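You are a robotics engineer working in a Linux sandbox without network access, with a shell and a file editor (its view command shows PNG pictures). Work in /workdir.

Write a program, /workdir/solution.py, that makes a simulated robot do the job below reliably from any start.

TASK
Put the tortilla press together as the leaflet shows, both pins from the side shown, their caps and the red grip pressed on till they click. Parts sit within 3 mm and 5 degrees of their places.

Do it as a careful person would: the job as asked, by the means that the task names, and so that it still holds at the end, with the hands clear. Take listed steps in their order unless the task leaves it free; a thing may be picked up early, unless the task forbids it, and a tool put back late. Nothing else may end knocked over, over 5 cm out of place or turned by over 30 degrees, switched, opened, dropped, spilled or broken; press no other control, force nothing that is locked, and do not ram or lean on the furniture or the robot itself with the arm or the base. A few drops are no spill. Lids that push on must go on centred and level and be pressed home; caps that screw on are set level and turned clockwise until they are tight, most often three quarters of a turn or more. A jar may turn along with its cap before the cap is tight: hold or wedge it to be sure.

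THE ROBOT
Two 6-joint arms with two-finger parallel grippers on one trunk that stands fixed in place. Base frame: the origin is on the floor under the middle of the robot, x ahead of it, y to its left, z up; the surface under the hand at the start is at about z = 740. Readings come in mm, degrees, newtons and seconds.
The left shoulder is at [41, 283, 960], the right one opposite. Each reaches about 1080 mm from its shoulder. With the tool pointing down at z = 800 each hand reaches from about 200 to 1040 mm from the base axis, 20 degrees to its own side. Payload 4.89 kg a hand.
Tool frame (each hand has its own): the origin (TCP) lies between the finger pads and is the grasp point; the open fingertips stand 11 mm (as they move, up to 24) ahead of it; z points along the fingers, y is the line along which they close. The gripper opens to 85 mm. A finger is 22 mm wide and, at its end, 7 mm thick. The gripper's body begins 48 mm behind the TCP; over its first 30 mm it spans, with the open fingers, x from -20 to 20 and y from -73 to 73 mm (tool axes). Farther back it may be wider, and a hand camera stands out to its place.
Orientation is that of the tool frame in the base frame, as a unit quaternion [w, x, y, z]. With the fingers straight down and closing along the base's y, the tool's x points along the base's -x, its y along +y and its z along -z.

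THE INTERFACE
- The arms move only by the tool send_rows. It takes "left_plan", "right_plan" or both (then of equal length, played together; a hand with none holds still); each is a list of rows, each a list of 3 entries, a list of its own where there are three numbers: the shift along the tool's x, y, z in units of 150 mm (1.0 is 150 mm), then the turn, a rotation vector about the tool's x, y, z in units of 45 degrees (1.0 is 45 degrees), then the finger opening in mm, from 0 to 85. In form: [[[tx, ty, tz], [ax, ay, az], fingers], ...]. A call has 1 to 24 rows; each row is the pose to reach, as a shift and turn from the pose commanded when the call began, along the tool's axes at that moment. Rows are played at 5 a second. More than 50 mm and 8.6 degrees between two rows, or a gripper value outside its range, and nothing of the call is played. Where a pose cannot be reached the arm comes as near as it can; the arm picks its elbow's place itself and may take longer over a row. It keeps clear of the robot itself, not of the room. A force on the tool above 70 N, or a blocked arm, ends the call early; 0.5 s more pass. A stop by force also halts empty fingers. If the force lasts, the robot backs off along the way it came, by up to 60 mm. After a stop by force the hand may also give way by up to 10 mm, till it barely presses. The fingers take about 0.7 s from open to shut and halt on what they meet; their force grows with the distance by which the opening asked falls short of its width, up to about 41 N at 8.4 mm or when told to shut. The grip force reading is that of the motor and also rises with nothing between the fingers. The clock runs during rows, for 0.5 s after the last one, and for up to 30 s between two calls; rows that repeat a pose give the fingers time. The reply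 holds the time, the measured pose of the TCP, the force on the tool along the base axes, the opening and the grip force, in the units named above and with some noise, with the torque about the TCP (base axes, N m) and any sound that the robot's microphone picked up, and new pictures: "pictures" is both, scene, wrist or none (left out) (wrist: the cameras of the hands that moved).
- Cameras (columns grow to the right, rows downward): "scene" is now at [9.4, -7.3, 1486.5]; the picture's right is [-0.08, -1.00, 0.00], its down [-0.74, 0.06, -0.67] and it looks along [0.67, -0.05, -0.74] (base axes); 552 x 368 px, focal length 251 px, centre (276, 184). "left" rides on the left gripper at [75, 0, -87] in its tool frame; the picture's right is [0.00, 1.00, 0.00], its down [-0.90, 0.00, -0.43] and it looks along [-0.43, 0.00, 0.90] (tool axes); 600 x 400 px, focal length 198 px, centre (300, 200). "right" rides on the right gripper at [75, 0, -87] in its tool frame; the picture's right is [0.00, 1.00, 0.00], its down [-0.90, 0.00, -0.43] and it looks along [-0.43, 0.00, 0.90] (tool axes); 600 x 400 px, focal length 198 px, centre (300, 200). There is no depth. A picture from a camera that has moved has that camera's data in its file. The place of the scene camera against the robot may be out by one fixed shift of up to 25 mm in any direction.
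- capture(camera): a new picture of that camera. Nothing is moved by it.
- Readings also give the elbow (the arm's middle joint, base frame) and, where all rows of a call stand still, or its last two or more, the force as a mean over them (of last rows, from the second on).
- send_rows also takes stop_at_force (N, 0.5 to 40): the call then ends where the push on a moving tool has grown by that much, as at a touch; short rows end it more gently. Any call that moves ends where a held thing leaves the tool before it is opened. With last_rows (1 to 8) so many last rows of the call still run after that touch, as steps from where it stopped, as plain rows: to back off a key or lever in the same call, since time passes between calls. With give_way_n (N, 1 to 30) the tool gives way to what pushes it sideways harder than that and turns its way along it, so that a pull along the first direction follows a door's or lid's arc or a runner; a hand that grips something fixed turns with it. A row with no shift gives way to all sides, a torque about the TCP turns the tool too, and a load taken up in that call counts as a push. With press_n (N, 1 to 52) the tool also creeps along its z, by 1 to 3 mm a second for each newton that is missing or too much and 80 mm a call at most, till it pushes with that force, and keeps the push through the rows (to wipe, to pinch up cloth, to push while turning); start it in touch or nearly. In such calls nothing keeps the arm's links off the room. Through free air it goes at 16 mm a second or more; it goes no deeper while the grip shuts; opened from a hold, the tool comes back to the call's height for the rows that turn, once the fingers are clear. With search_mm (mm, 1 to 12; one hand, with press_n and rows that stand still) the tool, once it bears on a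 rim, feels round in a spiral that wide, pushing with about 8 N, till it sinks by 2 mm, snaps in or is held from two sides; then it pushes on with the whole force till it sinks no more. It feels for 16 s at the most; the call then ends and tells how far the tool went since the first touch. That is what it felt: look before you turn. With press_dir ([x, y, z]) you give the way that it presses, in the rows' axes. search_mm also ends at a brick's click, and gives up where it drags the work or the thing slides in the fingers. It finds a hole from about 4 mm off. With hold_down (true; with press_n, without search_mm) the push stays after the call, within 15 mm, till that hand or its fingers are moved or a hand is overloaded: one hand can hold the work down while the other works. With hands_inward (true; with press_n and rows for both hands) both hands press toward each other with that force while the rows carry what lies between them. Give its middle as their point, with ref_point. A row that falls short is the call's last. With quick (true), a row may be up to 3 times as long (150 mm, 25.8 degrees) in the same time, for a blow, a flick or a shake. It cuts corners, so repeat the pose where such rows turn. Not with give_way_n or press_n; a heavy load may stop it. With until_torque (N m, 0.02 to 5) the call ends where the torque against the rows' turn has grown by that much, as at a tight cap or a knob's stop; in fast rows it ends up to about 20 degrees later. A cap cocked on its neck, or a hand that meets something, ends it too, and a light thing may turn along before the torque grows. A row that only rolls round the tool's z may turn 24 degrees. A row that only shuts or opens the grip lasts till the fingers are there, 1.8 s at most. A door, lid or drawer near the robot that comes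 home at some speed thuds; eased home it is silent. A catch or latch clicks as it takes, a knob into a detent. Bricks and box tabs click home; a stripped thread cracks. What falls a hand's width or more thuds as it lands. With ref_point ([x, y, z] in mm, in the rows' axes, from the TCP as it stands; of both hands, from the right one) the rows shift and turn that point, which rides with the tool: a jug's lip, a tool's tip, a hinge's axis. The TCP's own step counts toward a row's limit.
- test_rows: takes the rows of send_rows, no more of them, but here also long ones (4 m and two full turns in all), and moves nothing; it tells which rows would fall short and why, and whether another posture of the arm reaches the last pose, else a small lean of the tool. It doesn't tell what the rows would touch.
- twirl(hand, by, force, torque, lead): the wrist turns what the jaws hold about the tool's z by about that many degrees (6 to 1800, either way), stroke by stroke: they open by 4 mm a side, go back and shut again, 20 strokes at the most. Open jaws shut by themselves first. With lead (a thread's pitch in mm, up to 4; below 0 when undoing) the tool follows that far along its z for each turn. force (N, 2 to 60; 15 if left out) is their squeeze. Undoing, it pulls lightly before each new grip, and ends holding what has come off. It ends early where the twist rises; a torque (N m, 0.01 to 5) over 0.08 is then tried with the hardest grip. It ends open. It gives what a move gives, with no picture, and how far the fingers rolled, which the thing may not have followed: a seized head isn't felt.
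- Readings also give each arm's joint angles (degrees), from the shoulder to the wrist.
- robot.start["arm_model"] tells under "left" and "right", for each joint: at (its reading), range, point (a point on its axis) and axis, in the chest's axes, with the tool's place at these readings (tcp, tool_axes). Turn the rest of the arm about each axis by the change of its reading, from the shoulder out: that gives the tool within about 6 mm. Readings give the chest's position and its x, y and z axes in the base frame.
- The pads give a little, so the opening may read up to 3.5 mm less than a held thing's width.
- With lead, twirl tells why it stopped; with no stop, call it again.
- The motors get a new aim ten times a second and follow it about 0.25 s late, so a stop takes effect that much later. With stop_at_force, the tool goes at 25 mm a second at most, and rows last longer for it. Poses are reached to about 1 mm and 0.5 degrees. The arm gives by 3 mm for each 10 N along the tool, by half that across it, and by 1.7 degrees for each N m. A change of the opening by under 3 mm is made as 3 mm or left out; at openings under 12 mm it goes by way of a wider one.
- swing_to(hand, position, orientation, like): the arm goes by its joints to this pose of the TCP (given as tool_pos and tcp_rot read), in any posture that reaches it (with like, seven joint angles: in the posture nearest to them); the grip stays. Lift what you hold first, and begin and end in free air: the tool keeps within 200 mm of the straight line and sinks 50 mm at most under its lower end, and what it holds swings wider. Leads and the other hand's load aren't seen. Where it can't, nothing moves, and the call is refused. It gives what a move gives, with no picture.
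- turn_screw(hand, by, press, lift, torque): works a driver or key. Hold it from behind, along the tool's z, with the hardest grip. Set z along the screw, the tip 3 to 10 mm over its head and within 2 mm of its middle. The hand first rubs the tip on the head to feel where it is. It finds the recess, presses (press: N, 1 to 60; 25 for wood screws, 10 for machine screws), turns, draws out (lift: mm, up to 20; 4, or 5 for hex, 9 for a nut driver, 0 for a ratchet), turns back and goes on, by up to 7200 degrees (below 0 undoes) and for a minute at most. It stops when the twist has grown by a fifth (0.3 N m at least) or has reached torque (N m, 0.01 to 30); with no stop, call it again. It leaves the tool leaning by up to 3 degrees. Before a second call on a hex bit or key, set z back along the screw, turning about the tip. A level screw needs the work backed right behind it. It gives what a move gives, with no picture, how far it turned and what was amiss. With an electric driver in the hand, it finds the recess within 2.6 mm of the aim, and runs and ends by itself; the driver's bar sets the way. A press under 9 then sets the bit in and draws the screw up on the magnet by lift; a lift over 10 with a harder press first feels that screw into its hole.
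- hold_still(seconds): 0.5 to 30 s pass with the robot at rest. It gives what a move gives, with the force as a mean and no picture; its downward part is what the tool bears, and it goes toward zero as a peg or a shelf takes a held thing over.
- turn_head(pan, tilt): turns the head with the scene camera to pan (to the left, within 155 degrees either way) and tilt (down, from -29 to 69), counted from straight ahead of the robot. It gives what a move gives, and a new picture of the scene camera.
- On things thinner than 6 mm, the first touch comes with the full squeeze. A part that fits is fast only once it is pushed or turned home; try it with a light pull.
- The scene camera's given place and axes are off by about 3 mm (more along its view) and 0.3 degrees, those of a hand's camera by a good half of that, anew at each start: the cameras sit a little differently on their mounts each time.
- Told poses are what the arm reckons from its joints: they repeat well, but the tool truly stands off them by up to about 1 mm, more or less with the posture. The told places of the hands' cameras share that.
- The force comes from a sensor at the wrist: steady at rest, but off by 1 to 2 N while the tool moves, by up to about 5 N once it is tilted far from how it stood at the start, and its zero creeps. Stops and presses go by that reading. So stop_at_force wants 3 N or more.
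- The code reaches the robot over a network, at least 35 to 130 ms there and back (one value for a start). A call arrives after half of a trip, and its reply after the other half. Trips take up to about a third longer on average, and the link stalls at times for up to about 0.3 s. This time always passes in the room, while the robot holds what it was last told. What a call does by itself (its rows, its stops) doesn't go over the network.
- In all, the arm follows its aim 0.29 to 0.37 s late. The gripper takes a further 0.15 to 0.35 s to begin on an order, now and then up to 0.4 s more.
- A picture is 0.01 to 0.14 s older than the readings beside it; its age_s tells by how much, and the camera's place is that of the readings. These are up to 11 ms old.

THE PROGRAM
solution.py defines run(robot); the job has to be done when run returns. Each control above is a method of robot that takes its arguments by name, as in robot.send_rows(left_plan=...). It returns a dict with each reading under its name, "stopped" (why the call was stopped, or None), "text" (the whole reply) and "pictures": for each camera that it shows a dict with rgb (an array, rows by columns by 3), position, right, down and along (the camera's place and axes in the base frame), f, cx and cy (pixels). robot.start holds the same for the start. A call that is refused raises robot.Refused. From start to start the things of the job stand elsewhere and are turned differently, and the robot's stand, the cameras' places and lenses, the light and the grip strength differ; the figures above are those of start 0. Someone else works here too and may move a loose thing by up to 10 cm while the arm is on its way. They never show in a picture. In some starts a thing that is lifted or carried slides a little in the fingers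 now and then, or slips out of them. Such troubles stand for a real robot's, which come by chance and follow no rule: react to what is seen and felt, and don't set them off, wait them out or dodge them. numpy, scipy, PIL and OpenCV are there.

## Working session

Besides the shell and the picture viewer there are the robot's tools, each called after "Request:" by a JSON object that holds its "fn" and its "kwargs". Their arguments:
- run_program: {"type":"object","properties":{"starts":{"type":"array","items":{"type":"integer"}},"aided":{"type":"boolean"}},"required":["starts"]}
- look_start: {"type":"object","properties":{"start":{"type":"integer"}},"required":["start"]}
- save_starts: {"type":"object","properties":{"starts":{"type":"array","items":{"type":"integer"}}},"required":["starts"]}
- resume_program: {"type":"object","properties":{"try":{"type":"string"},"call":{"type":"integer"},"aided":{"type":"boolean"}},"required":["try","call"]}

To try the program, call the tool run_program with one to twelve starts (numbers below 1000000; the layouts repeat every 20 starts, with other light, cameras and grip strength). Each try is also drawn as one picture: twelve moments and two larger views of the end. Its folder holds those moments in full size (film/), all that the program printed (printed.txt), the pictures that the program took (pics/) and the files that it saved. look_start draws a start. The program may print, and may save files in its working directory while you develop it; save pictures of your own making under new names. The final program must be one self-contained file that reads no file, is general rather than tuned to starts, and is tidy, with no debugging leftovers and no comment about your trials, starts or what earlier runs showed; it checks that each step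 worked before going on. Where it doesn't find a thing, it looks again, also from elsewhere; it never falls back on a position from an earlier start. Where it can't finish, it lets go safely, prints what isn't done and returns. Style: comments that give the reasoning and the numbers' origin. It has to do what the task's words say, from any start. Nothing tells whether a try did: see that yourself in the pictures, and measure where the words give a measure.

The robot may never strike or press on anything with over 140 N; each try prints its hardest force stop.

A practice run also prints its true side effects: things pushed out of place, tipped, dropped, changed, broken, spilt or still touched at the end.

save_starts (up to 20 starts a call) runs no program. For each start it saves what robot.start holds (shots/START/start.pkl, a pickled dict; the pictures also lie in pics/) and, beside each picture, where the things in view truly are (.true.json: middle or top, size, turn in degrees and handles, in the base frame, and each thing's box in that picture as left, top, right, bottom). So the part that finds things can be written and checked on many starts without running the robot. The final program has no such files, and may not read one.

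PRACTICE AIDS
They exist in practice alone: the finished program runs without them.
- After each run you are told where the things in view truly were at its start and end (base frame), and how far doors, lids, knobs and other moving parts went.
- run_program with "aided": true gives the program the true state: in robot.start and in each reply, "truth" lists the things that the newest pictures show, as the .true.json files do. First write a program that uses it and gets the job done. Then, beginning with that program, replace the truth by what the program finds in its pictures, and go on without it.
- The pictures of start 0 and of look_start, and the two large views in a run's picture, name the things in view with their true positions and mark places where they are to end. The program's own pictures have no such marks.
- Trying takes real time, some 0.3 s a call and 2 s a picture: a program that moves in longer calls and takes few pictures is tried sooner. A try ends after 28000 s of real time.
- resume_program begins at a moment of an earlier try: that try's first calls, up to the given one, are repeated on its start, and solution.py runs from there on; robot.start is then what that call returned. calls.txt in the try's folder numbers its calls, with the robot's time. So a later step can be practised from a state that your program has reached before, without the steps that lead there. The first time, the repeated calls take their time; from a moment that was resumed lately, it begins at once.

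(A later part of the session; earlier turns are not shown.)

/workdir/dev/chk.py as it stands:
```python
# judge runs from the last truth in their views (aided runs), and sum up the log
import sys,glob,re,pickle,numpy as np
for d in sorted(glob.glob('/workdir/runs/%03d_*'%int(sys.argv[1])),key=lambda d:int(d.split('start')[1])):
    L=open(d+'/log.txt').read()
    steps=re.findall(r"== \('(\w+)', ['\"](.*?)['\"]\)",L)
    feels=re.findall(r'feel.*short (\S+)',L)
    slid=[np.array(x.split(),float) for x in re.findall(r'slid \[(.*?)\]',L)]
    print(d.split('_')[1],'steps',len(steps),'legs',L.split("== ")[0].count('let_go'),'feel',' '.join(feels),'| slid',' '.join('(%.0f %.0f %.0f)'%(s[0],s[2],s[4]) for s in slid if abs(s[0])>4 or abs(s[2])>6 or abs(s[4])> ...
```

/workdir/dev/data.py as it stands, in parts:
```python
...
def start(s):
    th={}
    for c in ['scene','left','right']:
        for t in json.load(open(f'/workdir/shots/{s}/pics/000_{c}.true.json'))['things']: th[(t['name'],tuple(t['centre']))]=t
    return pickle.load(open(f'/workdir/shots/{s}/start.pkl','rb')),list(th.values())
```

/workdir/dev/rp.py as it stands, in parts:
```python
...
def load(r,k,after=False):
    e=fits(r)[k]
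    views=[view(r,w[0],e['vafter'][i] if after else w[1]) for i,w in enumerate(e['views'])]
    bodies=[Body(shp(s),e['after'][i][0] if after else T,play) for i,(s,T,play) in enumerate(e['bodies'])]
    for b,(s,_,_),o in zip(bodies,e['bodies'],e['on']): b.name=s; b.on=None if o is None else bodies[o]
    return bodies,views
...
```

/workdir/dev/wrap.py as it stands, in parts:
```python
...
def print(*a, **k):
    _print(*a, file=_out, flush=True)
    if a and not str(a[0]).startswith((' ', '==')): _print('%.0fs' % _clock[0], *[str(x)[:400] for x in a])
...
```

Request:
{"fn": "run_program", "kwargs": {"starts": [26,28,30,31,32,33,34,35,36,37,38,39], "aided": true}}

```text
start 26: the program ran to its end; ended at 921 s after 491 calls; force stops 0; side effects: none; picture: runs/019_start26/film.png
truly, at the start (base frame, mm): press base middle [595.0, -7.0, 774.0], turned 95.0 degrees; press plate middle [652.0, 235.0, 753.0], turned -161.0 degrees; press lever middle [487.0, -281.0, 762.0], turned 18.0 degrees; hinge pin middle [725.0, -214.0, 755.0], turned -65.0 degrees; hinge pin middle [770.0, -193.0, 755.0], turned -65.0 degrees; lever grip middle [630.0, -361.0, 752.0], turned -168.0 degrees; pin cap middle [561.0, 422.0, 748.0], turned 121.0 degrees; pin cap middle [697.0, 415.0, 748.0], turned 106.0 degrees; pin rest middle [748.0, -204.0, 746.0], turned -65.0 degrees; narrow drying board middle [490.0, -288.0, 747.0], turned -72.0 degrees; instruction leaflet middle [915.0, 288.0, 873.0], turned -83.0 degrees
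truly, at the end (base frame, mm): press base middle [490.0, 25.0, 774.0], turned -88.0 degrees; press plate middle [476.0, 25.0, 776.0], turned -88.0 degrees; press lever middle [488.0, 25.0, 797.0], turned -87.0 degrees; hinge pin middle [390.0, 20.0, 772.0], turned -178.0 degrees; hinge pin middle [590.0, 26.0, 797.0], turned -17.0 degrees; lever grip middle [630.0, -361.0, 752.0], turned -168.0 degrees; pin cap middle [360.0, 62.0, 748.0], turned 126.0 degrees; pin cap middle [389.0, 53.0, 772.0], turned -178.0 degrees; narrow drying board middle [490.0, -288.0, 747.0], turned -72.0 degrees; pin rest middle [748.0, -203.0, 746.0], turned -65.0 degrees; instruction leaflet middle [915.0, 288.0, 873.0], turned -83.0 degrees
121s Looking again: the fingers missed the base.
670s Looking again: no cap is in sight.
712s Looking again: the left hand did not get where it should.
755s Looking again: the left hand did not get where it should.
798s Looking again: the left hand did not get where it should.
843s Looking again: the left hand did not get where it should.
886s Looking again: the left hand did not get where it should.
921s Not done: lever, lever's pin, lever's cap, grip.

start 28: the program ran to its end; ended at 1682 s after 871 calls; force stops 0; side effects: none; picture: runs/019_start28/film.png
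truly, at the start (base frame, mm): press base middle [623.0, -3.0, 774.0], turned 92.0 degrees; press plate middle [556.0, 233.0, 753.0], turned -27.0 degrees; press lever middle [558.0, -278.0, 762.0], turned -19.0 degrees; hinge pin middle [725.0, -195.0, 755.0], turned -63.0 degrees; hinge pin middle [770.0, -172.0, 755.0], turned -63.0 degrees; lever grip middle [728.0, -300.0, 752.0], turned -174.0 degrees; pin cap middle [708.0, 311.0, 748.0], turned 112.0 degrees; pin cap middle [734.0, 270.0, 748.0], turned 66.0 degrees; narrow drying board middle [555.0, -285.0, 747.0], turned -109.0 degrees; instruction leaflet middle [890.0, 162.0, 873.0], turned -85.0 degrees; pin rest middle [748.0, -184.0, 746.0], turned -63.0 degrees
truly, at the end (base frame, mm): press base middle [550.0, -12.0, 774.0], turned -82.0 degrees; press plate middle [535.0, -14.0, 776.0], turned -82.0 degrees; press lever middle [542.0, -14.0, 799.0], turned 8.0 degrees; hinge pin middle [450.0, -28.0, 773.0], turned -171.0 degrees; hinge pin middle [649.0, -1.0, 796.0], turned -172.0 degrees; lever grip middle [397.0, -39.0, 752.0], turned 90.0 degrees; pin cap middle [645.0, 32.0, 796.0], turned -172.0 degrees; pin cap middle [446.0, 5.0, 773.0], turned 7.0 degrees; narrow drying board middle [556.0, -285.0, 747.0], turned -110.0 degrees; pin rest middle [748.0, -183.0, 746.0], turned -63.0 degrees
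480s Looking again: the lever slipped out of the fingers.
742s Looking again: the lever's pin does not go on.
1084s Looking again: the base is not where it was.
1153s Looking again: the base is not where it was.
1221s Looking again: the base is not where it was.
1289s Looking again: the base is not where it was.
1412s Looking again: the base is not where it was.
1441s Looking again: the base is not where it was.
1472s Looking again: the base is not where it was.
1504s Looking again: the base is not where it was.
1607s Looking again: the base is not where it was.
1682s Not done: grip.

start 30: the program ran to its end; ended at 943 s after 491 calls; force stops 0; side effects: none; picture: runs/019_start30/film.png
truly, at the start (base frame, mm): press base middle [853.0, -110.0, 774.0], turned 97.0 degrees; press plate middle [743.0, 180.0, 753.0], turned -43.0 degrees; press lever middle [565.0, -261.0, 762.0], turned 13.0 degrees; hinge pin middle [790.0, -276.0, 755.0], turned -106.0 degrees; hinge pin middle [838.0, -290.0, 755.0], turned -106.0 degrees; lever grip middle [714.0, -418.0, 752.0], turned 161.0 degrees; pin cap middle [710.0, 352.0, 748.0], turned 63.0 degrees; pin cap middle [874.0, 338.0, 748.0], turned 73.0 degrees; narrow drying board middle [567.0, -269.0, 747.0], turned -77.0 degrees; pin rest middle [814.0, -283.0, 746.0], turned -106.0 degrees; instruction leaflet middle [1028.0, 239.0, 873.0], turned -88.0 degrees
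truly, at the end (base frame, mm): press base middle [536.0, 35.0, 774.0], turned -92.0 degrees; press plate middle [523.0, 37.0, 776.0], turned -92.0 degrees; press lever middle [534.0, 35.0, 797.0], turned -92.0 degrees; hinge pin middle [636.0, 30.0, 797.0], turned -4.0 degrees; hinge pin middle [436.0, 36.0, 773.0], turned -13.0 degrees; lever grip middle [437.0, 38.0, 797.0], turned 59.0 degrees; pin cap middle [438.0, 69.0, 773.0], turned -3.0 degrees; pin cap middle [638.0, 63.0, 797.0], turned -5.0 degrees; narrow drying board middle [567.0, -269.0, 747.0], turned -77.0 degrees; pin rest middle [814.0, -283.0, 746.0], turned -106.0 degrees
47s Looking again: the fingers missed the base.
64s Looking again: no base is in sight.
944s The press is put together.

start 31: the program ran to its end; ended at 858 s after 430 calls; force stops 0; side effects: none; picture: runs/019_start31/film.png
truly, at the start (base frame, mm): press base middle [581.0, -5.0, 774.0], turned -103.0 degrees; press plate middle [617.0, 251.0, 753.0], turned -165.0 degrees; press lever middle [538.0, -259.0, 762.0], turned 21.0 degrees; hinge pin middle [767.0, -174.0, 755.0], turned -89.0 degrees; hinge pin middle [817.0, -173.0, 755.0], turned -89.0 degrees; lever grip middle [760.0, -333.0, 752.0], turned 168.0 degrees; pin cap middle [490.0, 454.0, 748.0], turned 66.0 degrees; pin cap middle [703.0, 409.0, 748.0], turned 64.0 degrees; instruction leaflet middle [869.0, 276.0, 873.0], turned -86.0 degrees; narrow drying board middle [540.0, -266.0, 747.0], turned -69.0 degrees; pin rest middle [792.0, -173.0, 746.0], turned -89.0 degrees
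truly, at the end (base frame, mm): press base middle [507.0, 26.0, 774.0], turned -92.0 degrees; press plate middle [494.0, 26.0, 776.0], turned -92.0 degrees; press lever middle [506.0, 26.0, 797.0], turned -92.0 degrees; hinge pin middle [407.0, 26.0, 772.0], turned -173.0 degrees; hinge pin middle [608.0, 20.0, 797.0], turned 180.0 degrees; lever grip middle [408.0, 29.0, 797.0], turned -90.0 degrees; pin cap middle [609.0, 53.0, 797.0], turned 179.0 degrees; pin cap middle [409.0, 60.0, 772.0], turned 178.0 degrees; narrow drying board middle [541.0, -267.0, 747.0], turned -69.0 degrees; instruction leaflet middle [869.0, 276.0, 873.0], turned -86.0 degrees; pin rest middle [792.0, -173.0, 746.0], turned -89.0 degrees
387s Looking again: the lever's eye does not enter the fork.
453s Looking again: the lever slipped out of the fingers.
857s The press is put together.

start 32: the program ran to its end; ended at 1086 s after 543 calls; force stops 0; side effects: none; picture: runs/019_start32/film.png
truly, at the start (base frame, mm): press base middle [609.0, -49.0, 774.0], turned 83.0 degrees; press plate middle [533.0, 183.0, 753.0], turned 0.0 degrees; press lever middle [597.0, -315.0, 762.0], turned -26.0 degrees; hinge pin middle [766.0, -261.0, 755.0], turned -94.0 degrees; hinge pin middle [816.0, -265.0, 755.0], turned -94.0 degrees; lever grip middle [836.0, -375.0, 752.0], turned 170.0 degrees; pin cap middle [525.0, 315.0, 748.0], turned 57.0 degrees; pin cap middle [815.0, 297.0, 748.0], turned 68.0 degrees; narrow drying board middle [594.0, -322.0, 747.0], turned -116.0 degrees; pin rest middle [791.0, -263.0, 746.0], turned -94.0 degrees
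truly, at the end (base frame, mm): press base middle [505.0, -65.0, 774.0], turned -88.0 degrees; press plate middle [491.0, -65.0, 776.0], turned -88.0 degrees; press lever middle [502.0, -65.0, 797.0], turned -88.0 degrees; hinge pin middle [405.0, -70.0, 772.0], turned -16.0 degrees; hinge pin middle [605.0, -65.0, 796.0], turned -172.0 degrees; lever grip middle [837.0, -374.0, 752.0], turned 171.0 degrees; pin cap middle [404.0, -37.0, 773.0], turned -1.0 degrees; pin cap middle [604.0, -31.0, 797.0], turned -2.0 degrees; narrow drying board middle [594.0, -322.0, 747.0], turned -116.0 degrees; pin rest middle [792.0, -263.0, 746.0], turned -94.0 degrees
723s Looking again: the base is not where it was.
820s Looking again: no grip is in sight.
871s Looking again: the base is not where it was.
940s Looking again: the base is not where it was.
1008s Looking again: the base is not where it was.
1053s Looking again: no grip is in sight.
1086s Not done: grip.

start 33: the program ran to its end; ended at 695 s after 359 calls; force stops 0; side effects: none; picture: runs/019_start33/film.png
truly, at the start (base frame, mm): press base middle [757.0, -91.0, 774.0], turned -81.0 degrees; press plate middle [769.0, 170.0, 753.0], turned 39.0 degrees; press lever middle [541.0, -308.0, 762.0], turned -9.0 degrees; hinge pin middle [816.0, -265.0, 755.0], turned -102.0 degrees; hinge pin middle [865.0, -275.0, 755.0], turned -102.0 degrees; lever grip middle [694.0, -368.0, 752.0], turned -160.0 degrees; pin cap middle [717.0, 333.0, 748.0], turned 59.0 degrees; pin cap middle [816.0, 332.0, 748.0], turned 56.0 degrees; narrow drying board middle [540.0, -315.0, 747.0], turned -99.0 degrees; pin rest middle [841.0, -270.0, 746.0], turned -102.0 degrees
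truly, at the end (base frame, mm): press base middle [537.0, -4.0, 774.0], turned -91.0 degrees; press plate middle [524.0, -4.0, 776.0], turned -91.0 degrees; press lever middle [536.0, -4.0, 797.0], turned -91.0 degrees; hinge pin middle [438.0, -5.0, 773.0], turned -162.0 degrees; hinge pin middle [638.0, -8.0, 797.0], turned 180.0 degrees; lever grip middle [438.0, -2.0, 797.0], turned -28.0 degrees; pin cap middle [439.0, 29.0, 773.0], turned -2.0 degrees; pin cap middle [639.0, 25.0, 797.0], turned -2.0 degrees; narrow drying board middle [540.0, -315.0, 747.0], turned -99.0 degrees; pin rest middle [841.0, -270.0, 746.0], turned -102.0 degrees
695s The press is put together.

start 34: the program ran to its end; ended at 834 s after 423 calls; force stops 0; side effects: none; picture: runs/019_start34/film.png
truly, at the start (base frame, mm): press base middle [639.0, 80.0, 774.0], turned 88.0 degrees; press plate middle [572.0, 308.0, 753.0], turned 87.0 degrees; press lever middle [513.0, -199.0, 762.0], turned 34.0 degrees; hinge pin middle [723.0, -93.0, 755.0], turned -123.0 degrees; hinge pin middle [765.0, -120.0, 755.0], turned -123.0 degrees; lever grip middle [883.0, -221.0, 752.0], turned -162.0 degrees; pin cap middle [621.0, 472.0, 748.0], turned 98.0 degrees; pin cap middle [718.0, 411.0, 748.0], turned 68.0 degrees; narrow drying board middle [517.0, -205.0, 747.0], turned -56.0 degrees; pin rest middle [744.0, -107.0, 746.0], turned -123.0 degrees
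truly, at the end (base frame, mm): press base middle [507.0, 69.0, 774.0], turned -87.0 degrees; press plate middle [493.0, 68.0, 776.0], turned -87.0 degrees; press lever middle [505.0, 69.0, 797.0], turned -87.0 degrees; hinge pin middle [407.0, 61.0, 772.0], turned -177.0 degrees; hinge pin middle [607.0, 71.0, 797.0], turned -176.0 degrees; lever grip middle [408.0, 65.0, 797.0], turned 1.0 degrees; pin cap middle [406.0, 95.0, 772.0], turned 2.0 degrees; narrow drying board middle [517.0, -205.0, 747.0], turned -56.0 degrees; pin rest middle [744.0, -107.0, 746.0], turned -123.0 degrees
834s The press is put together.

start 35: the program ran to its end; ended at 671 s after 344 calls; force stops 0; side effects: none; picture: runs/019_start35/film.png
truly, at the start (base frame, mm): press base middle [649.0, -34.0, 774.0], turned -112.0 degrees; press plate middle [594.0, 218.0, 753.0], turned 92.0 degrees; press lever middle [472.0, -323.0, 762.0], turned -11.0 degrees; hinge pin middle [650.0, -261.0, 755.0], turned -75.0 degrees; hinge pin middle [698.0, -248.0, 755.0], turned -75.0 degrees; lever grip middle [660.0, -364.0, 752.0], turned 155.0 degrees; pin cap middle [603.0, 352.0, 748.0], turned 75.0 degrees; pin cap middle [672.0, 348.0, 748.0], turned 107.0 degrees; narrow drying board middle [470.0, -331.0, 747.0], turned -101.0 degrees; pin rest middle [674.0, -254.0, 746.0], turned -75.0 degrees; instruction leaflet middle [931.0, 219.0, 873.0], turned -86.0 degrees
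truly, at the end (base frame, mm): press base middle [538.0, -10.0, 774.0], turned -95.0 degrees; press plate middle [525.0, -9.0, 776.0], turned -95.0 degrees; press lever middle [537.0, -9.0, 797.0], turned -95.0 degrees; hinge pin middle [439.0, -4.0, 773.0], turned -173.0 degrees; hinge pin middle [638.0, -20.0, 797.0], turned 176.0 degrees; lever grip middle [440.0, -2.0, 797.0], turned -39.0 degrees; pin cap middle [442.0, 29.0, 773.0], turned -6.0 degrees; pin cap middle [641.0, 13.0, 797.0], turned 176.0 degrees; narrow drying board middle [471.0, -331.0, 747.0], turned -101.0 degrees; pin rest middle [674.0, -254.0, 746.0], turned -75.0 degrees
670s The press is put together.

start 36: the program ran to its end; ended at 948 s after 496 calls; force stops 0; side effects: none; picture: runs/019_start36/film.png
truly, at the start (base frame, mm): press base middle [689.0, -76.0, 774.0], turned 91.0 degrees; press plate middle [688.0, 155.0, 753.0], turned 101.0 degrees; press lever middle [457.0, -237.0, 762.0], turned -29.0 degrees; hinge pin middle [636.0, -266.0, 755.0], turned -66.0 degrees; hinge pin middle [682.0, -246.0, 755.0], turned -66.0 degrees; lever grip middle [594.0, -469.0, 752.0], turned -165.0 degrees; pin cap middle [659.0, 292.0, 748.0], turned 129.0 degrees; pin cap middle [539.0, 241.0, 748.0], turned 114.0 degrees; pin rest middle [659.0, -256.0, 746.0], turned -66.0 degrees; narrow drying board middle [453.0, -244.0, 747.0], turned -119.0 degrees; instruction leaflet middle [945.0, 256.0, 873.0], turned -88.0 degrees
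truly, at the end (base frame, mm): press base middle [460.0, 23.0, 774.0], turned -88.0 degrees; press plate middle [446.0, 22.0, 776.0], turned -87.0 degrees; press lever middle [458.0, 24.0, 797.0], turned -88.0 degrees; hinge pin middle [361.0, 16.0, 772.0], turned -106.0 degrees; hinge pin middle [561.0, 25.0, 796.0], turned -173.0 degrees; lever grip middle [594.0, -470.0, 752.0], turned -164.0 degrees; pin cap middle [359.0, 50.0, 772.0], turned 0.0 degrees; pin cap middle [559.0, 58.0, 797.0], turned -61.0 degrees; narrow drying board middle [453.0, -244.0, 747.0], turned -119.0 degrees; pin rest middle [659.0, -256.0, 746.0], turned -66.0 degrees
48s Looking again: the fingers missed the base.
818s Looking again: the left hand did not get where it should.
837s Looking again: the left hand did not get where it should.
844s Looking again: the left hand did not get where it should.
852s Looking again: the left hand did not get where it should.
861s Looking again: the left hand did not get where it should.
868s Looking again: the left hand did not get where it should.
876s Looking again: the left hand did not get where it should.
884s Looking again: the left hand did not get where it should.
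892s Looking again: the left hand did not get where it should.
900s Looking again: the left hand did not get where it should.
907s Looking again: the left hand did not get where it should.
915s Looking again: the left hand did not get where it should.
924s Looking again: the left hand did not get where it should.
931s Looking again: the left hand did not get where it should.
938s Looking again: the left hand did not get where it should.
948s Not done: grip.

start 37: the program ran to its end; ended at 845 s after 426 calls; force stops 0; side effects: none; picture: runs/019_start37/film.png
truly, at the start (base frame, mm): press base middle [670.0, -68.0, 774.0], turned 82.0 degrees; press plate middle [556.0, 169.0, 753.0], turned 155.0 degrees; press lever middle [499.0, -343.0, 762.0], turned -1.0 degrees; hinge pin middle [739.0, -248.0, 755.0], turned -101.0 degrees; hinge pin middle [788.0, -258.0, 755.0], turned -101.0 degrees; lever grip middle [820.0, -377.0, 752.0], turned 178.0 degrees; pin cap middle [611.0, 361.0, 748.0], turned 87.0 degrees; pin cap middle [636.0, 323.0, 748.0], turned 94.0 degrees; narrow drying board middle [499.0, -351.0, 747.0], turned -91.0 degrees
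truly, at the end (base frame, mm): press base middle [461.0, -64.0, 774.0], turned -88.0 degrees; press plate middle [447.0, -64.0, 776.0], turned -88.0 degrees; press lever middle [460.0, -63.0, 797.0], turned -88.0 degrees; hinge pin middle [361.0, -70.0, 772.0], turned -166.0 degrees; hinge pin middle [562.0, -64.0, 797.0], turned -177.0 degrees; lever grip middle [362.0, -66.0, 797.0], turned 20.0 degrees; pin cap middle [360.0, -36.0, 772.0], turned -175.0 degrees; pin cap middle [561.0, -30.0, 797.0], turned -177.0 degrees; narrow drying board middle [499.0, -351.0, 747.0], turned -91.0 degrees; pin rest middle [764.0, -253.0, 746.0], turned -101.0 degrees; instruction leaflet middle [848.0, 329.0, 873.0], turned -82.0 degrees
845s The press is put together.

start 38: the program ran to its end; ended at 837 s after 432 calls; force stops 0; side effects: none; picture: runs/019_start38/film.png
truly, at the start (base frame, mm): press base middle [711.0, -11.0, 774.0], turned 90.0 degrees; press plate middle [677.0, 203.0, 753.0], turned -13.0 degrees; press lever middle [576.0, -260.0, 762.0], turned 17.0 degrees; hinge pin middle [706.0, -268.0, 755.0], turned -74.0 degrees; hinge pin middle [755.0, -254.0, 755.0], turned -74.0 degrees; lever grip middle [732.0, -348.0, 752.0], turned -178.0 degrees; pin cap middle [516.0, 308.0, 748.0], turned 81.0 degrees; pin cap middle [704.0, 397.0, 748.0], turned 92.0 degrees; narrow drying board middle [578.0, -267.0, 747.0], turned -73.0 degrees; pin rest middle [730.0, -261.0, 746.0], turned -74.0 degrees; instruction leaflet middle [927.0, 357.0, 873.0], turned -92.0 degrees
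truly, at the end (base frame, mm): press base middle [505.0, 9.0, 774.0], turned -86.0 degrees; press plate middle [492.0, 8.0, 776.0], turned -86.0 degrees; press lever middle [504.0, 9.0, 797.0], turned -87.0 degrees; hinge pin middle [406.0, 0.0, 772.0], turned -14.0 degrees; hinge pin middle [606.0, 13.0, 797.0], turned -174.0 degrees; lever grip middle [406.0, 4.0, 797.0], turned 48.0 degrees; pin cap middle [404.0, 33.0, 772.0], turned 3.0 degrees; pin cap middle [604.0, 46.0, 797.0], turned -175.0 degrees; narrow drying board middle [578.0, -267.0, 747.0], turned -73.0 degrees; pin rest middle [731.0, -261.0, 746.0], turned -74.0 degrees
48s Looking again: the fingers missed the base.
837s The press is put together.

start 39: the program ran to its end; ended at 952 s after 458 calls; force stops 0; side effects: none; picture: runs/019_start39/film.png
truly, at the start (base frame, mm): press base middle [649.0, -118.0, 774.0], turned 92.0 degrees; press plate middle [566.0, 123.0, 753.0], turned -53.0 degrees; press lever middle [556.0, -354.0, 762.0], turned -17.0 degrees; hinge pin middle [742.0, -304.0, 755.0], turned -108.0 degrees; hinge pin middle [790.0, -320.0, 755.0], turned -108.0 degrees; lever grip middle [834.0, -462.0, 752.0], turned 162.0 degrees; pin cap middle [693.0, 300.0, 748.0], turned 80.0 degrees; pin cap middle [691.0, 366.0, 748.0], turned 54.0 degrees; narrow drying board middle [554.0, -361.0, 747.0], turned -107.0 degrees; pin rest middle [766.0, -312.0, 746.0], turned -108.0 degrees
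truly, at the end (base frame, mm): press base middle [459.0, -67.0, 774.0], turned -93.0 degrees; press plate middle [445.0, -65.0, 776.0], turned -93.0 degrees; press lever middle [457.0, -66.0, 797.0], turned -93.0 degrees; hinge pin middle [359.0, -63.0, 773.0], turned -172.0 degrees; hinge pin middle [559.0, -76.0, 797.0], turned 177.0 degrees; lever grip middle [360.0, -61.0, 797.0], turned -18.0 degrees; pin cap middle [361.0, -30.0, 773.0], turned -5.0 degrees; pin cap middle [561.0, -42.0, 797.0], turned -3.0 degrees; narrow drying board middle [555.0, -361.0, 747.0], turned -107.0 degrees; pin rest middle [757.0, -309.0, 746.0], turned -108.0 degrees
688s Looking again: no cap is in sight.
952s The press is put together.
```

```bash
cd /workdir && python dev/chk.py 19; echo; echo 26; sed -n "/== ('slide_on', \"lever's cap\")/,\$p" runs/019_start26/log.txt | cut -c1-170 | head -16; grep -n "close_on l\|recognise.*cap\|off " runs/019_start26/log.txt | cut -c1-130 | head -24
```

```text
start26 steps 14 legs 12 feel 0.8 3.5 1.1 0.4 | slid (0 6 -1) (0 6 -0) (6 1 -17) (-5 1 14)
start28 steps 21 legs 11 feel 0.7 1.7 40.4 40.3 37.5 39.7 39.3 38.2 37.2 -0.7 1.1 2.2 | slid (1 -2 -9) (2 6 0) (4 -2 -7) (4 -2 -8)
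start30 steps 11 legs 17 feel -0.6 2.1 0.7 1.0 0.4 | slid (2 -0 -8)
start31 steps 13 legs 3 feel 0.4 8.5 1.2 0.4 1.4 0.1 | slid (8 3 -29) (14 -3 -32) (15 -4 -34)
start32 steps 18 legs 11 feel 0.4 1.1 0.8 1.5 | slid 
start33 steps 10 legs 6 feel -0.5 1.3 0.4 0.3 -0.1 | slid (2 -1 -8)
start34 steps 11 legs 11 feel -0.5 1.1 0.6 0.9 1.5 | slid (4 2 -12)
start35 steps 10 legs 3 feel 0.5 1.5 1.6 0.7 0.8 | slid 
start36 steps 10 legs 16 feel 0.8 1.2 0.2 0.8 | slid 
start37 steps 10 legs 13 feel 0.4 1.5 -0.2 1.3 0.2 | slid (7 1 -20)
start38 steps 11 legs 11 feel -0.1 1.3 -0.0 0.9 0.2 | slid 
start39 steps 12 legs 12 feel 0.3 1.1 1.8 3.2 0.8 1.2 | slid (-4 -0 14)

26
== ('slide_on', "lever's cap") 666s #353 cpu 39
Looking again: no cap is in sight.
  fit 232 inspect [74, 75] base 0.56 e [ 0.6  0.4 -0. ] -0.2 t0 | plate 0.96 e [0.4 0.6 0.5] -0.8 t0 | pin 0.67 e [0.1 0.4 1. ] 82.0 t90 | cap 0.61 e [-0.2 -0.   1. ] 89.
  off plate [1.7 0.2] plate's pin [0.1 0.8] plate's cap [0.3 0.9] lever [0.5 0.2] lever's pin [0.7 0.4]
== ('slide_on', "lever's cap") 694s #371 cpu 42
  recognise 70 1.13 cap 0.00 e [-0.3  1.4  0. ] -84.9 t90
  recognise 76 1.53 cap 0.00 e [ 0.3  0.7 -0. ] -88.4 t90
  refine 257 [76, 77] cap 0.99 e [ 0.5  0.9 -0.1] -89.7 t90 [98 62 91 64]
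  fit 261 find [77] cap 0.99 e [ 0.2  0.6 -0.1] -89.7 t90
Looking again: the left hand did not get where it should.
  fit 262 inspect [82, 83] base 0.55 e [ 0.3  0.6 -0.7] -0.2 t0 | plate 0.96 e [ 0.1  0.7 -0.2] -0.6 t0 | pin 0.92 e [-0.6  0.4  0.4] 89.8 t90 | cap 0.68 e [-0.  -0.2  0.
  off plate [1.2 0.1] plate's pin [0.8 1.1] plate's cap [0.3 0.4] lever [0.7 0.2] lever's pin [0.9 0.5]
== ('slide_on', "lever's cap") 740s #394 cpu 48
  recognise 78 1.36 cap 0.00 e [ 0.2  1.3 -0. ] -88.0 t90
  recognise 79 1.40 cap 0.00 e [1.5 0.8 0. ] -91.8 t90
  recognise 84 1.53 cap 0.00 e [ 0.4  1.  -0. ] -87.9 t90
76:   288s #154 close_on l [657.1 222.8 771.4] F [0.2 0.9 1.3] gap 28.4  
77:   290s #155 close_on l [657.  222.8 771.4] F [0.2 1.  0.9] gap 12.0  
86:  off plate [0.2 0.4]
100:  off plate [1.2 0.5] plate's pin [1.  1.2]
102:  recognise 27 1.60 cap 0.00 e [ 0.3 -0.6  0. ] 7.7 t90
103:  recognise 29 1.64 cap 0.00 e [1.2 0.  0. ] 3.5 t90
104:  recognise 45 1.59 cap 0.00 e [ 0.5 -0.  -0. ] -0.5 t90
107:   409s #222 close_on l [558.8 425.8 765.8] F [0.8 0.1 0.8] gap 34.4  
108:   411s #223 close_on l [558.8 425.7 765.8] F [0.8 0.6 0.3] gap 18.4  
115:  off plate [1.  0.2] plate's pin [0.5 0.9]
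117:  recognise 29 1.62 cap 0.00 e [ 1.2 -0.7 -0. ] -172.9 t90
118:  recognise 51 1.56 cap 0.00 e [ 0.1  0.2 -0. ] 0.7 t90
121:   469s #252 close_on l [696.1 420.  765.3] F [1.4 0.4 1. ] gap 34.4  
122:   471s #253 close_on l [696.  419.9 765.4] F [0.8 0.3 0.7] gap 18.4  
129:  off plate [1.1 0.5] plate's pin [0.9 1.1] plate's cap [1.5 0.3]
138:  off plate [1.4 0.4] plate's pin [0.4 0.9] plate's cap [0.3 0.1]
154:  off plate [1.6 0.3] plate's pin [0.1 1. ] plate's cap [0.3 0.5] lever [0.7 0.6]
167:  off plate [1.7 0.1] plate's pin [0.2 0.8] plate's cap [0.2 0.7] lever [0.8 0.3] lever's pin [0.7 0.5]
171:  off plate [1.7 0.2] plate's pin [0.1 0.8] plate's cap [0.3 0.9] lever [0.5 0.2] lever's pin [0.7 0.4]
173:  recognise 70 1.13 cap 0.00 e [-0.3  1.4  0. ] -84.9 t90
174:  recognise 76 1.53 cap 0.00 e [ 0.3  0.7 -0. ] -88.4 t90
179:  off plate [1.2 0.1] plate's pin [0.8 1.1] plate's cap [0.3 0.4] lever [0.7 0.2] lever's pin [0.9 0.5]
181:  recognise 78 1.36 cap 0.00 e [ 0.2  1.3 -0. ] -88.0 t90
182:  recognise 79 1.40 cap 0.00 e [1.5 0.8 0. ] -91.8 t90
```

```bash
cd /workdir && echo 32; grep -B5 -m3 'Looking' runs/019_start32/log.txt | cut -c1-230; echo 36;  grep -B8 -A3 -m2 'Looking' runs/019_start36/log.txt | cut -c1-230 | tail -14; echo 31; grep -B12 -m1 'Looking' runs/019_start31/log.txt | cut -c1-200
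```

```text
32
  refine 270 [65, 66] grip 0.99 e [ 0.7 -0.6 -0.6] 0.4 t90 [99 89]
  fit 272 find [66] grip 0.99 e [ 0.6 -0.6 -0.6] 0.4 t90
   710s #354 close_on r [ 832.3 -375.   770.1] F [0.2 0.3 0.5] gap 42.4  
   712s #355 close_on r [ 832.2 -374.9  770.3] F [0.6 0.4 0.7] gap 25.2  
  fit 274 sight [67, 68] grip 0.84 e [ 0.6  0.1 -0.4] 104.1 t90 | base 0.17 e [ 0.8  0.5 -0.1] -0.2 t0 | plate 0.75 e [ 2.1 -0.7  0.5] 0.1 t0 | pin 0.79 e [-0.3  0.2  1. ] -70.8 t90 | cap 0.00 e [ 0.7 -0.1  0.1] 92.4 t90 | lever 0
Looking again: the base is not where it was.
--
  fit 281 inspect [77, 78] base 0.48 e [ 0.7 -0.3 -0.2] -0.3 t0 | plate 0.97 e [ 0.7 -0.8  0.3] 0.3 t0 | pin 0.71 e [-0.1 -1.2  0.9] -72.0 t90 | cap 0.88 e [ 0.6 -0.4 -0.1] 92.2 t90 | lever 0.86 e [ 1.4 -0.9 -0.2] 0.2 t90 | pin 0.
  fit 282 inspect [77, 78] base 0.48 e [ 0.7 -0.3 -0.2] -0.3 t0 | plate 0.97 e [ 0.7 -0.8  0.3] 0.3 t0 | pin 0.71 e [-0.1 -1.2  0.9] -72.0 t90 | cap 0.88 e [ 0.6 -0.4 -0.1] 92.2 t90 | lever 0.85 e [ 1.4 -1.  -0.2] 0.2 t90 | pin 0.
  fit 283 inspect [77, 78] base 0.48 e [ 0.7 -0.3 -0.2] -0.3 t0 | plate 0.95 e [ 0.7 -0.6  0.3] -0.3 t0 | pin 0.70 e [-0.1 -1.2  0.9] -72.1 t90 | cap 0.88 e [ 0.6 -0.4 -0.1] 92.2 t90 | lever 0.87 e [ 1.4 -1.  -0.2] 0.2 t90 | pin 0
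  off plate [1.2 0. ] plate's pin [0.  1.1] plate's cap [0.2 0.3] lever [1.5 0.2] lever's pin [0.2 0.5] lever's cap [0.2 0. ]
== ('slide_on', 'grip') 817s #404 cpu 52
Looking again: no grip is in sight.
--
  refine 293 [85, 86] grip 0.99 e [ 0.8 -0.3 -0.5] -0.4 t90 [98 89]
  fit 295 find [86] grip 0.99 e [ 0.7 -0.5 -0.6] -0.4 t90
   858s #429 close_on r [ 831.8 -374.7  769.4] F [-0.1  0.4  0.5] gap 42.4  
   860s #430 close_on r [ 831.7 -374.7  769.4] F [-0.2  0.5  0.6] gap 25.2  
  fit 297 sight [87, 88] grip 0.85 e [ 0.8 -0.3 -0.2] -7.1 t89 | base 0.18 e [ 1.2  0.  -0.1] -0.1 t0 | plate 0.78 e [ 2.5 -1.   0.4] 0.1 t0 | pin 0.76 e [ 0.1 -0.3  0.9] -72.1 t90 | cap 0.00 e [ 1.1 -0.4  0. ] 92.3 t90 | lever 0.
Looking again: the base is not where it was.
36
  fit 15 find_base [9, 10, 11, 12] base 0.51 e [ 2.5 -0.7 -0. ] -179.7 t0
--
  recognise 30 1.38 grip 0.00 e [ 0.2 -2.9 -0.5] -0.7 t90
  recognise 32 1.71 grip 0.00 e [-0.3 -2.  -0.5] 0.5 t90
  recognise 75 1.85 grip 0.00 e [ 0.3 -0.7 -0.5] 0.3 t90
  refine 262 [75, 76] grip 0.99 e [ 0.3 -0.6 -0.5] 0.3 t90 [98 88]
  fit 264 find [76] grip 0.98 e [ 0.2 -0.5 -0.5] 0.3 t90
   810s #412 close_on r [ 589.4 -471.   769.7] F [-0.2  0.1 -0.2] gap 42.4  
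   812s #413 close_on r [ 589.4 -470.9  769.8] F [-0.4  0.8  0.2] gap 25.3  
   818s #414 travel l [313.1 115.1 855.6] F [ 1.7 -2.7 -1.9] gap 0.0  ["left hand out of reach, approached as far as the arm can: row 20 (row 20: the arm would meet the robot's body; short by 25.0 mm and 0.0 degrees)"]
Looking again: the left hand did not get where it should.
   828s #418 recover r [ 589.8 -471.3  769.7] F [-0.1 -0.3  0.5] gap 25.3 TOUCH 
   830s #419 let_go r [ 589.7 -471.3  769.7] F [-0.2 -0.2  0. ] gap 37.1  
Looking again: the left hand did not get where it should.
31
  fit 136 find [39] lever 0.82 e [-0.6 -1.3  0. ] 0.2 t90
   362s #182 close_on r [ 532.1 -245.8  780.2] F [ 0.4 -0.1  0.9] gap 32.0  
   364s #183 close_on r [ 532.  -245.9  780.3] F [-0.3 -0.3  1.5] gap 16.0  
  fit 146 sight [40] lever 0.92 e [ 0.1 -1.6 11.7] 0.6 t90 | base 0.53 e [ 0.   0.2 -0. ] -0.2 t0 | plate 0.97 e [-0.2  0.1  0.5] -0.4 t0 | pin 0.00 e [-0.9  0.4  1. ] 84.5 t90 | cap 0.00 e [ -82.  -3
  slid [  7.7   1.1   2.8   0.2 -29.4  -0.8] gap 16.0
   378s #188 lay_in r [512.1  26.2 819.7] F [-1.8  0.1 -3.6] gap 16.0 TOUCH 
  fit 148 sight [41] lever 0.72 e [-1.  -0.1 12.9] 0.6 t96 | base 0.97 e [-0.2  0.3 -0. ] -0.2 t0 | plate 0.99 e [-0.5  0.3  0.5] -0.5 t0 | pin 0.00 e [-1.1  0.6  1. ] 84.4 t90 | cap 0.00 e [ -82.2 -3
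  slid [ 14.4   0.4  -2.9   0.1 -31.7  -0.2] gap 16.0
   383s #192 lay_in r [509.6  26.3 820.2] F [-2.2  0.  -4.8] gap 16.0 TOUCH 
  fit 150 sight [42] lever 0.80 e [-2.3  0.  13.8] -0.1 t95 | base 0.97 e [ 0.1  0.4 -0.1] -0.2 t0 | plate 0.98 e [-0.2  0.2  0.4] -0.5 t0 | pin 0.00 e [-0.8  0.6  0.9] 84.4 t90 | cap 0.00 e [ -81.9 -
  slid [ 14.9   0.2  -4.4   0.  -34.    0. ] gap 16.0
   387s #196 lay_in r [510.4  24.9 821.2] F [-2.2  0.5 -5.1] gap 16.0 TOUCH 
Looking again: the lever's eye does not enter the fork.
```

```bash
cd /workdir && for s in 26 28 30 31 32 33 34 35 36 37 38 39; do grep -A1 ' sight ' runs/019_start$s/log.txt | grep -v '^--' | paste - - | sed -E 's/ +fit ([0-9]+) sight \[[0-9, ]*\] ([^|]*)\| base ([0-9.]+) e (\[[^]]*\]).*slid (\[[^]]*\]).*/\1 \2 B\3\4 S\5/' | tr -s ' ' | sed "s/^/$s /" ; done > tmp/sights.txt; grep -c . tmp/sights.txt; python - <<'E'
import re,numpy as np
R={}
for l in open('/workdir/tmp/sights.txt'):
    m=re.match(r'(\d+) (\d+) (\w+) ([\d.]+) e \[(.*?)\] (\S+) t(\d+) B([\d.]+)\[(.*?)\] S\[(.*?)\]',l)
    if not m: print('?',l[:100]); continue
    e=np.array(m[5].split(),float)-np.array(m[9].split(),float); S=np.array(m[10].split(),float)
    R.setdefault(m[3],[]).append(np.r_[e,float(m[4]),float(m[8]),S[4]])
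    if abs(S[4])>6 or abs(e).max()>2.2: print(m[1],m[2],m[3],m[4],'rel',e.round(1),'t',m[7],'base',m[8],'slid',S[[0,2,4]])
np.set_printoptions(precision=2,suppress=True)
for k,v in R.items(): v=np.array(v); print(k,len(v),'med',np.median(v,0),'mad',1.5*np.median(abs(v-np.median(v,0)),0),'min base',v[:,4].min())
E
```

```text
104
26 87 pin 0.80 rel [ 0.7  0.1 -0.1] t 107 base 0.46 slid [  6.4   1.2 -17.2]
26 143 cap 0.44 rel [-1.1  0.9 -1. ] t 90 base 0.37 slid [-4.9  0.7 13.6]
28 154 cap 0.57 rel [-1.1  1.7 -0.6] t 91 base 0.40 slid [ 1.4 -2.2 -9.2]
28 201 lever 0.39 rel [ 3.1 -0.7 -6.7] t 90 base 0.65 slid [2.  6.3 0.1]
28 254 pin 0.81 rel [0.6 0.9 0.7] t 93 base 0.43 slid [ 2.2 -3.5 -6.4]
28 256 pin 0.78 rel [0.9 0.6 0.1] t 89 base 0.37 slid [ 1.9 -3.2 -6.4]
28 277 pin 0.79 rel [0.6 1.  0.2] t 95 base 0.39 slid [ 3.6 -2.1 -7.3]
28 279 pin 0.74 rel [ 0.6  0.5 -0.4] t 90 base 0.36 slid [ 3.7 -2.  -7.9]
? 28  fit 333 sight [100, 101] grip 0.90 e [ 1.2 -0.1 -0.7] 86.7 t90 | base 0.11 e [ 0.6 -0.3 0. ] 0.3
? 28  fit 347 sight [110, 111] grip 0.83 e [ 0.1 0.1 -0.5] 28.3 t90 | base 0.15 e [ 0.5 -0.3 -0. ] 0.4
? 28  fit 361 sight [120, 121] grip 0.84 e [ 0.4 -0.3 -0.3] 59.7 t90 | base 0.16 e [ 0.5 -0.4 0. ] 0.3
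? 28  fit 375 sight [130, 131] grip 0.86 e [ 0.4 0.3 -0.9] 72.7 t90 | base 0.17 e [ 0.4 -0. 0. ] 0.4 t
? 28  fit 491 sight [174, 175] grip 0.86 e [ 0.5 0.3 -0.4] 90.3 t90 | base 0.16 e [ 0.9 -0.4 -0. ] -0.
30 167 cap 0.55 rel [-0.7  1.2 -0.6] t 88 base 0.39 slid [ 1.7 -0.5 -8.1]
30 180 lever 0.74 rel [-0.8 -0.4  2.7] t 90 base 0.64 slid [-0.5 -1.8 -0.1]
31 117 cap 0.68 rel [-0.7  1.1 -0.5] t 90 base 0.46 slid [ 0.4 -1.3 -6.3]
31 146 lever 0.92 rel [ 0.1 -1.8 11.7] t 90 base 0.53 slid [  7.7   2.8 -29.4]
31 148 lever 0.72 rel [-0.8 -0.4 12.9] t 96 base 0.97 slid [ 14.4  -2.9 -31.7]
31 150 lever 0.80 rel [-2.4 -0.4 13.9] t 95 base 0.97 slid [ 14.9  -4.4 -34. ]
32 183 lever 0.66 rel [-0.1 -0.3 -3.2] t 90 base 0.55 slid [-2.   2.3  3.2]
? 32  fit 274 sight [67, 68] grip 0.84 e [ 0.6 0.1 -0.4] 104.1 t90 | base 0.17 e [ 0.8 0.5 -0.1] -0.2 
? 32  fit 297 sight [87, 88] grip 0.85 e [ 0.8 -0.3 -0.2] -7.1 t89 | base 0.18 e [ 1.2 0. -0.1] -0.1 t
? 32  fit 311 sight [97, 98] grip 0.86 e [ 0.6 -0.2 -0.9] -132.7 t90 | base 0.19 e [ 1. 0.1 -0.2] -0.2
? 32  fit 325 sight [107, 108] grip 0.85 e [ 0.9 -0.3 -0.3] 146.6 t90 | base 0.15 e [ 1.3 0.1 -0.1] -0
33 125 cap 0.53 rel [-2.   1.6 -0.3] t 91 base 0.37 slid [ 1.7 -1.  -8.5]
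33 142 lever 0.76 rel [-0.8  0.2  2.7] t 90 base 0.67 slid [ 0.5 -2.2 -0.8]
34 80 pin 0.81 rel [ 0.4  1.3 -0.3] t 102 base 0.56 slid [  3.7   2.3 -11.6]
34 208 lever 0.80 rel [-0.4  0.6 -6.3] t 90 base 0.60 slid [-1.3  5.7  4.3]
35 140 lever 0.75 rel [-0.3 -0.7 -2.5] t 90 base 0.72 slid [-0.7  3.9  2.4]
35 160 pin 0.91 rel [-0.5 -2.4 -0.8] t 90 base 0.61 slid [-0.4  0.8  0.1]
37 80 pin 0.88 rel [ 0.1 -0.2 -0.3] t 110 base 0.49 slid [  6.7   0.8 -20.4]
39 52 plate 0.82 rel [ 0.8 -0.6  3.7] t 0 base 0.84 slid [ 0.7 -0.1  0.1]
39 186 cap 0.51 rel [-2.3  0.7 -1.1] t 90 base 0.41 slid [-0.8  1.5  1.2]
39 219 lever 0.67 rel [-0.3  0.4 -3.4] t 89 base 0.68 slid [0.1 2.6 2.7]
39 323 cap 0.62 rel [ 2.1  0.4 -0.1] t 91 base 0.28 slid [-4.1 -0.1 13.9]
plate 14 med [-0.15  0.    0.75  0.88  0.85  0.15] mad [0.45 0.45 0.6  0.04 0.02 0.45] min base 0.8
pin 31 med [ 0.5   0.    0.    0.81  0.49 -0.9 ] mad [0.75 0.9  0.3  0.11 0.08 1.05] min base 0.36
cap 26 med [-0.7   0.8  -0.4   0.69  0.38  1.2 ] mad [0.83 0.45 0.6  0.26 0.03 1.35] min base 0.26
lever 15 med [-0.5  -0.4   0.4   0.75  0.65  1.  ] mad [0.45 0.45 4.35 0.08 0.07 2.55] min base 0.53
grip 9 med [-0.5   0.3  -0.7   0.85  0.29 -0.9 ] mad [0.45 0.9  0.45 0.06 0.02 0.3 ] min base 0.2
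```

```bash
cd /workdir && tail -42 runs/019_start36/log.txt | cut -c1-260 | head -14; echo; grep -n -m3 'out of reach\|short' runs/019_start26/log.txt | cut -c1-200;  grep 'out of reach' runs/019_start*/log.txt | grep -v start36 | cut -c1-260 | head; python - <<'E'
import pickle,json
s=pickle.load(open('/workdir/shots/0/start.pkl','rb'))
print(json.dumps(s['arm_model']['left'],default=lambda a:list(a))[:1500])
E
```

```text
   746s #383 let_go l [559.2  63.4 814.7] F [-0.7  0.   0. ] gap 30.1  
  fit 254 inspect [71, 72] base 0.56 e [ 1.9 -0.9 -0.2] -0.3 t0 | plate 0.94 e [ 1.6 -0.3  0.3] -0.1 t0 | pin 0.68 e [ 1.4 -0.4  0.8] 40.2 t90 | cap 0.77 e [ 0.9 -0.9  0.8] 92.9 t90 | lever 0.79 e [ 1.8 -0.4 -0.3] 0.3 t90 | pin 0.93 e [ 0.8 -0.4 -0.3] 78.9 t90
  off plate [1.2 0.4] plate's pin [0.2 1.1] plate's cap [0.3 0.7] lever [1.2 0.4] lever's pin [0.9 0.6] lever's cap [1.6 0.2]
== ('press_home', "lever's cap") 759s #389 cpu 47
   768s #391 touch_with l [558.4  92.4 804. ] F [ 1.3 -1.1 -2.4] gap 0.0  
   774s #393 touch_with r [565.1 -37.2 803.9] F [ 0.7 -1.6 -0.2] gap 0.0 TOUCH 
   775s #394 press_home l [558.4  92.4 804.1] F [ 1.3  1.  -2.5] gap 0.0 r [565.4 -37.2 804. ] F [ 0.5 -3.8 -0.2] gap 0.0  
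   776s #395 press_home l [558.4  92.2 804.2] F [ 1.3  5.9 -2.6] gap 0.0 r [565.1 -36.9 804.2] F [ 0.7 -9.6 -0.5] gap 0.0  
   778s #396 press_home l [558.9  92.1 804.3] F [-0.5 10.  -2.1] gap 0.0 r [565.5 -36.8 804.7] F [ -1.3 -13.1  -0.3] gap 0.0  
   779s #397 press_home l [558.7  91.9 804.2] F [-0.2 14.8 -2.4] gap 0.0 r [565.6 -36.9 805.1] F [  0.3 -16.9  -0.6] gap 0.0  
   780s #398 press_home l [558.9  91.9 804.4] F [-1.8 18.9 -1.9] gap 0.0 r [565.5 -36.7 805. ] F [ -1.7 -22.3   0.6] gap 0.0  
   781s #399 press_home l [558.7  91.8 804.6] F [-3.  21.7 -2.1] gap 0.0 r [565.6 -35.6 805. ] F [ -0.8 -24.   -0.4] gap 0.0  ['heard: snap']
   783s #400 press_home l [558.2 100.1 804. ] F [ 1.2 -3.  -2.6] gap 0.0 r [565.3 -45.3 804.4] F [ 0.8 -0.7 -0.5] gap 0.0  
  fit 255 inspect [73, 74] base 0.56 e [ 2.   0.  -0.1] 0.5 t0 | plate 0.97 e [ 1.6 -0.3  0.4] -0.2 t0 | pin 0.67 e [ 0.4 -0.2  0.9] 19.1 t90 | cap 0.77 e [ 1.  -0.8  0.9] 92.8 t90 | lever 0.82 e [ 1.6 -0.5 -0.1] 0.2 t90 | pin 0.92 e [ 0.8 -0.3  0.8] 84.8 t90 

97:  feel ....................... 0(1 -0 -2)  short 0.8 aside [ 0.2 -0.8  0.4]
112:  feel .... 3(5 0 -2)  1(8 -1 -1)  1(8 -0 -2)  1(8 -0 -2)  1(8 -0 -1)  short 3.5 aside [-0.1  3.4 -1.5]
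126:  feel .. 8(2 1 -1) ... 0(3 0 -0)  short 1.1 aside [-0.2  1.  -0.1]
{"at": [7.93, 9.81, 0.0, 91.07, 100.89, 89.99, 7.92], "range": [[-170.0, 170.0], [-95.0, 112.0], [0.0, 0.0], [2.0, 164.0], [-66.0, 273.0], [-170.0, 170.0], [-175.0, 175.0]], "point": [[60.0, 420.0, 0.0], [41.0, 283.3, 0.0], [41.0, 283.3, 0.0], [130.8, 403.1, 418.8], [512.1, 349.9, 344.8], [494.5, 224.2, 344.8], [593.6, 210.3, 244.8]], "axis": [[0.0, 0.0, -1.0], [0.138, 0.9904, 0.0], [0.0, 0.0, 0.0], [0.138, 0.9904, 0.0], [-0.138, -0.9904, 0.0], [0.9904, -0.138, 0.0001], [-0.0001, 0.0002, 1.0]], "slides": [false, false, false, false, false, false, false], "tcp": [593.6, 210.3, 102.7], "tool_axes": [[-1.0, 0.0001, -0.0001], [0.0001, 1.0, -0.0002], [0.0001, -0.0002, -1.0]]}
```

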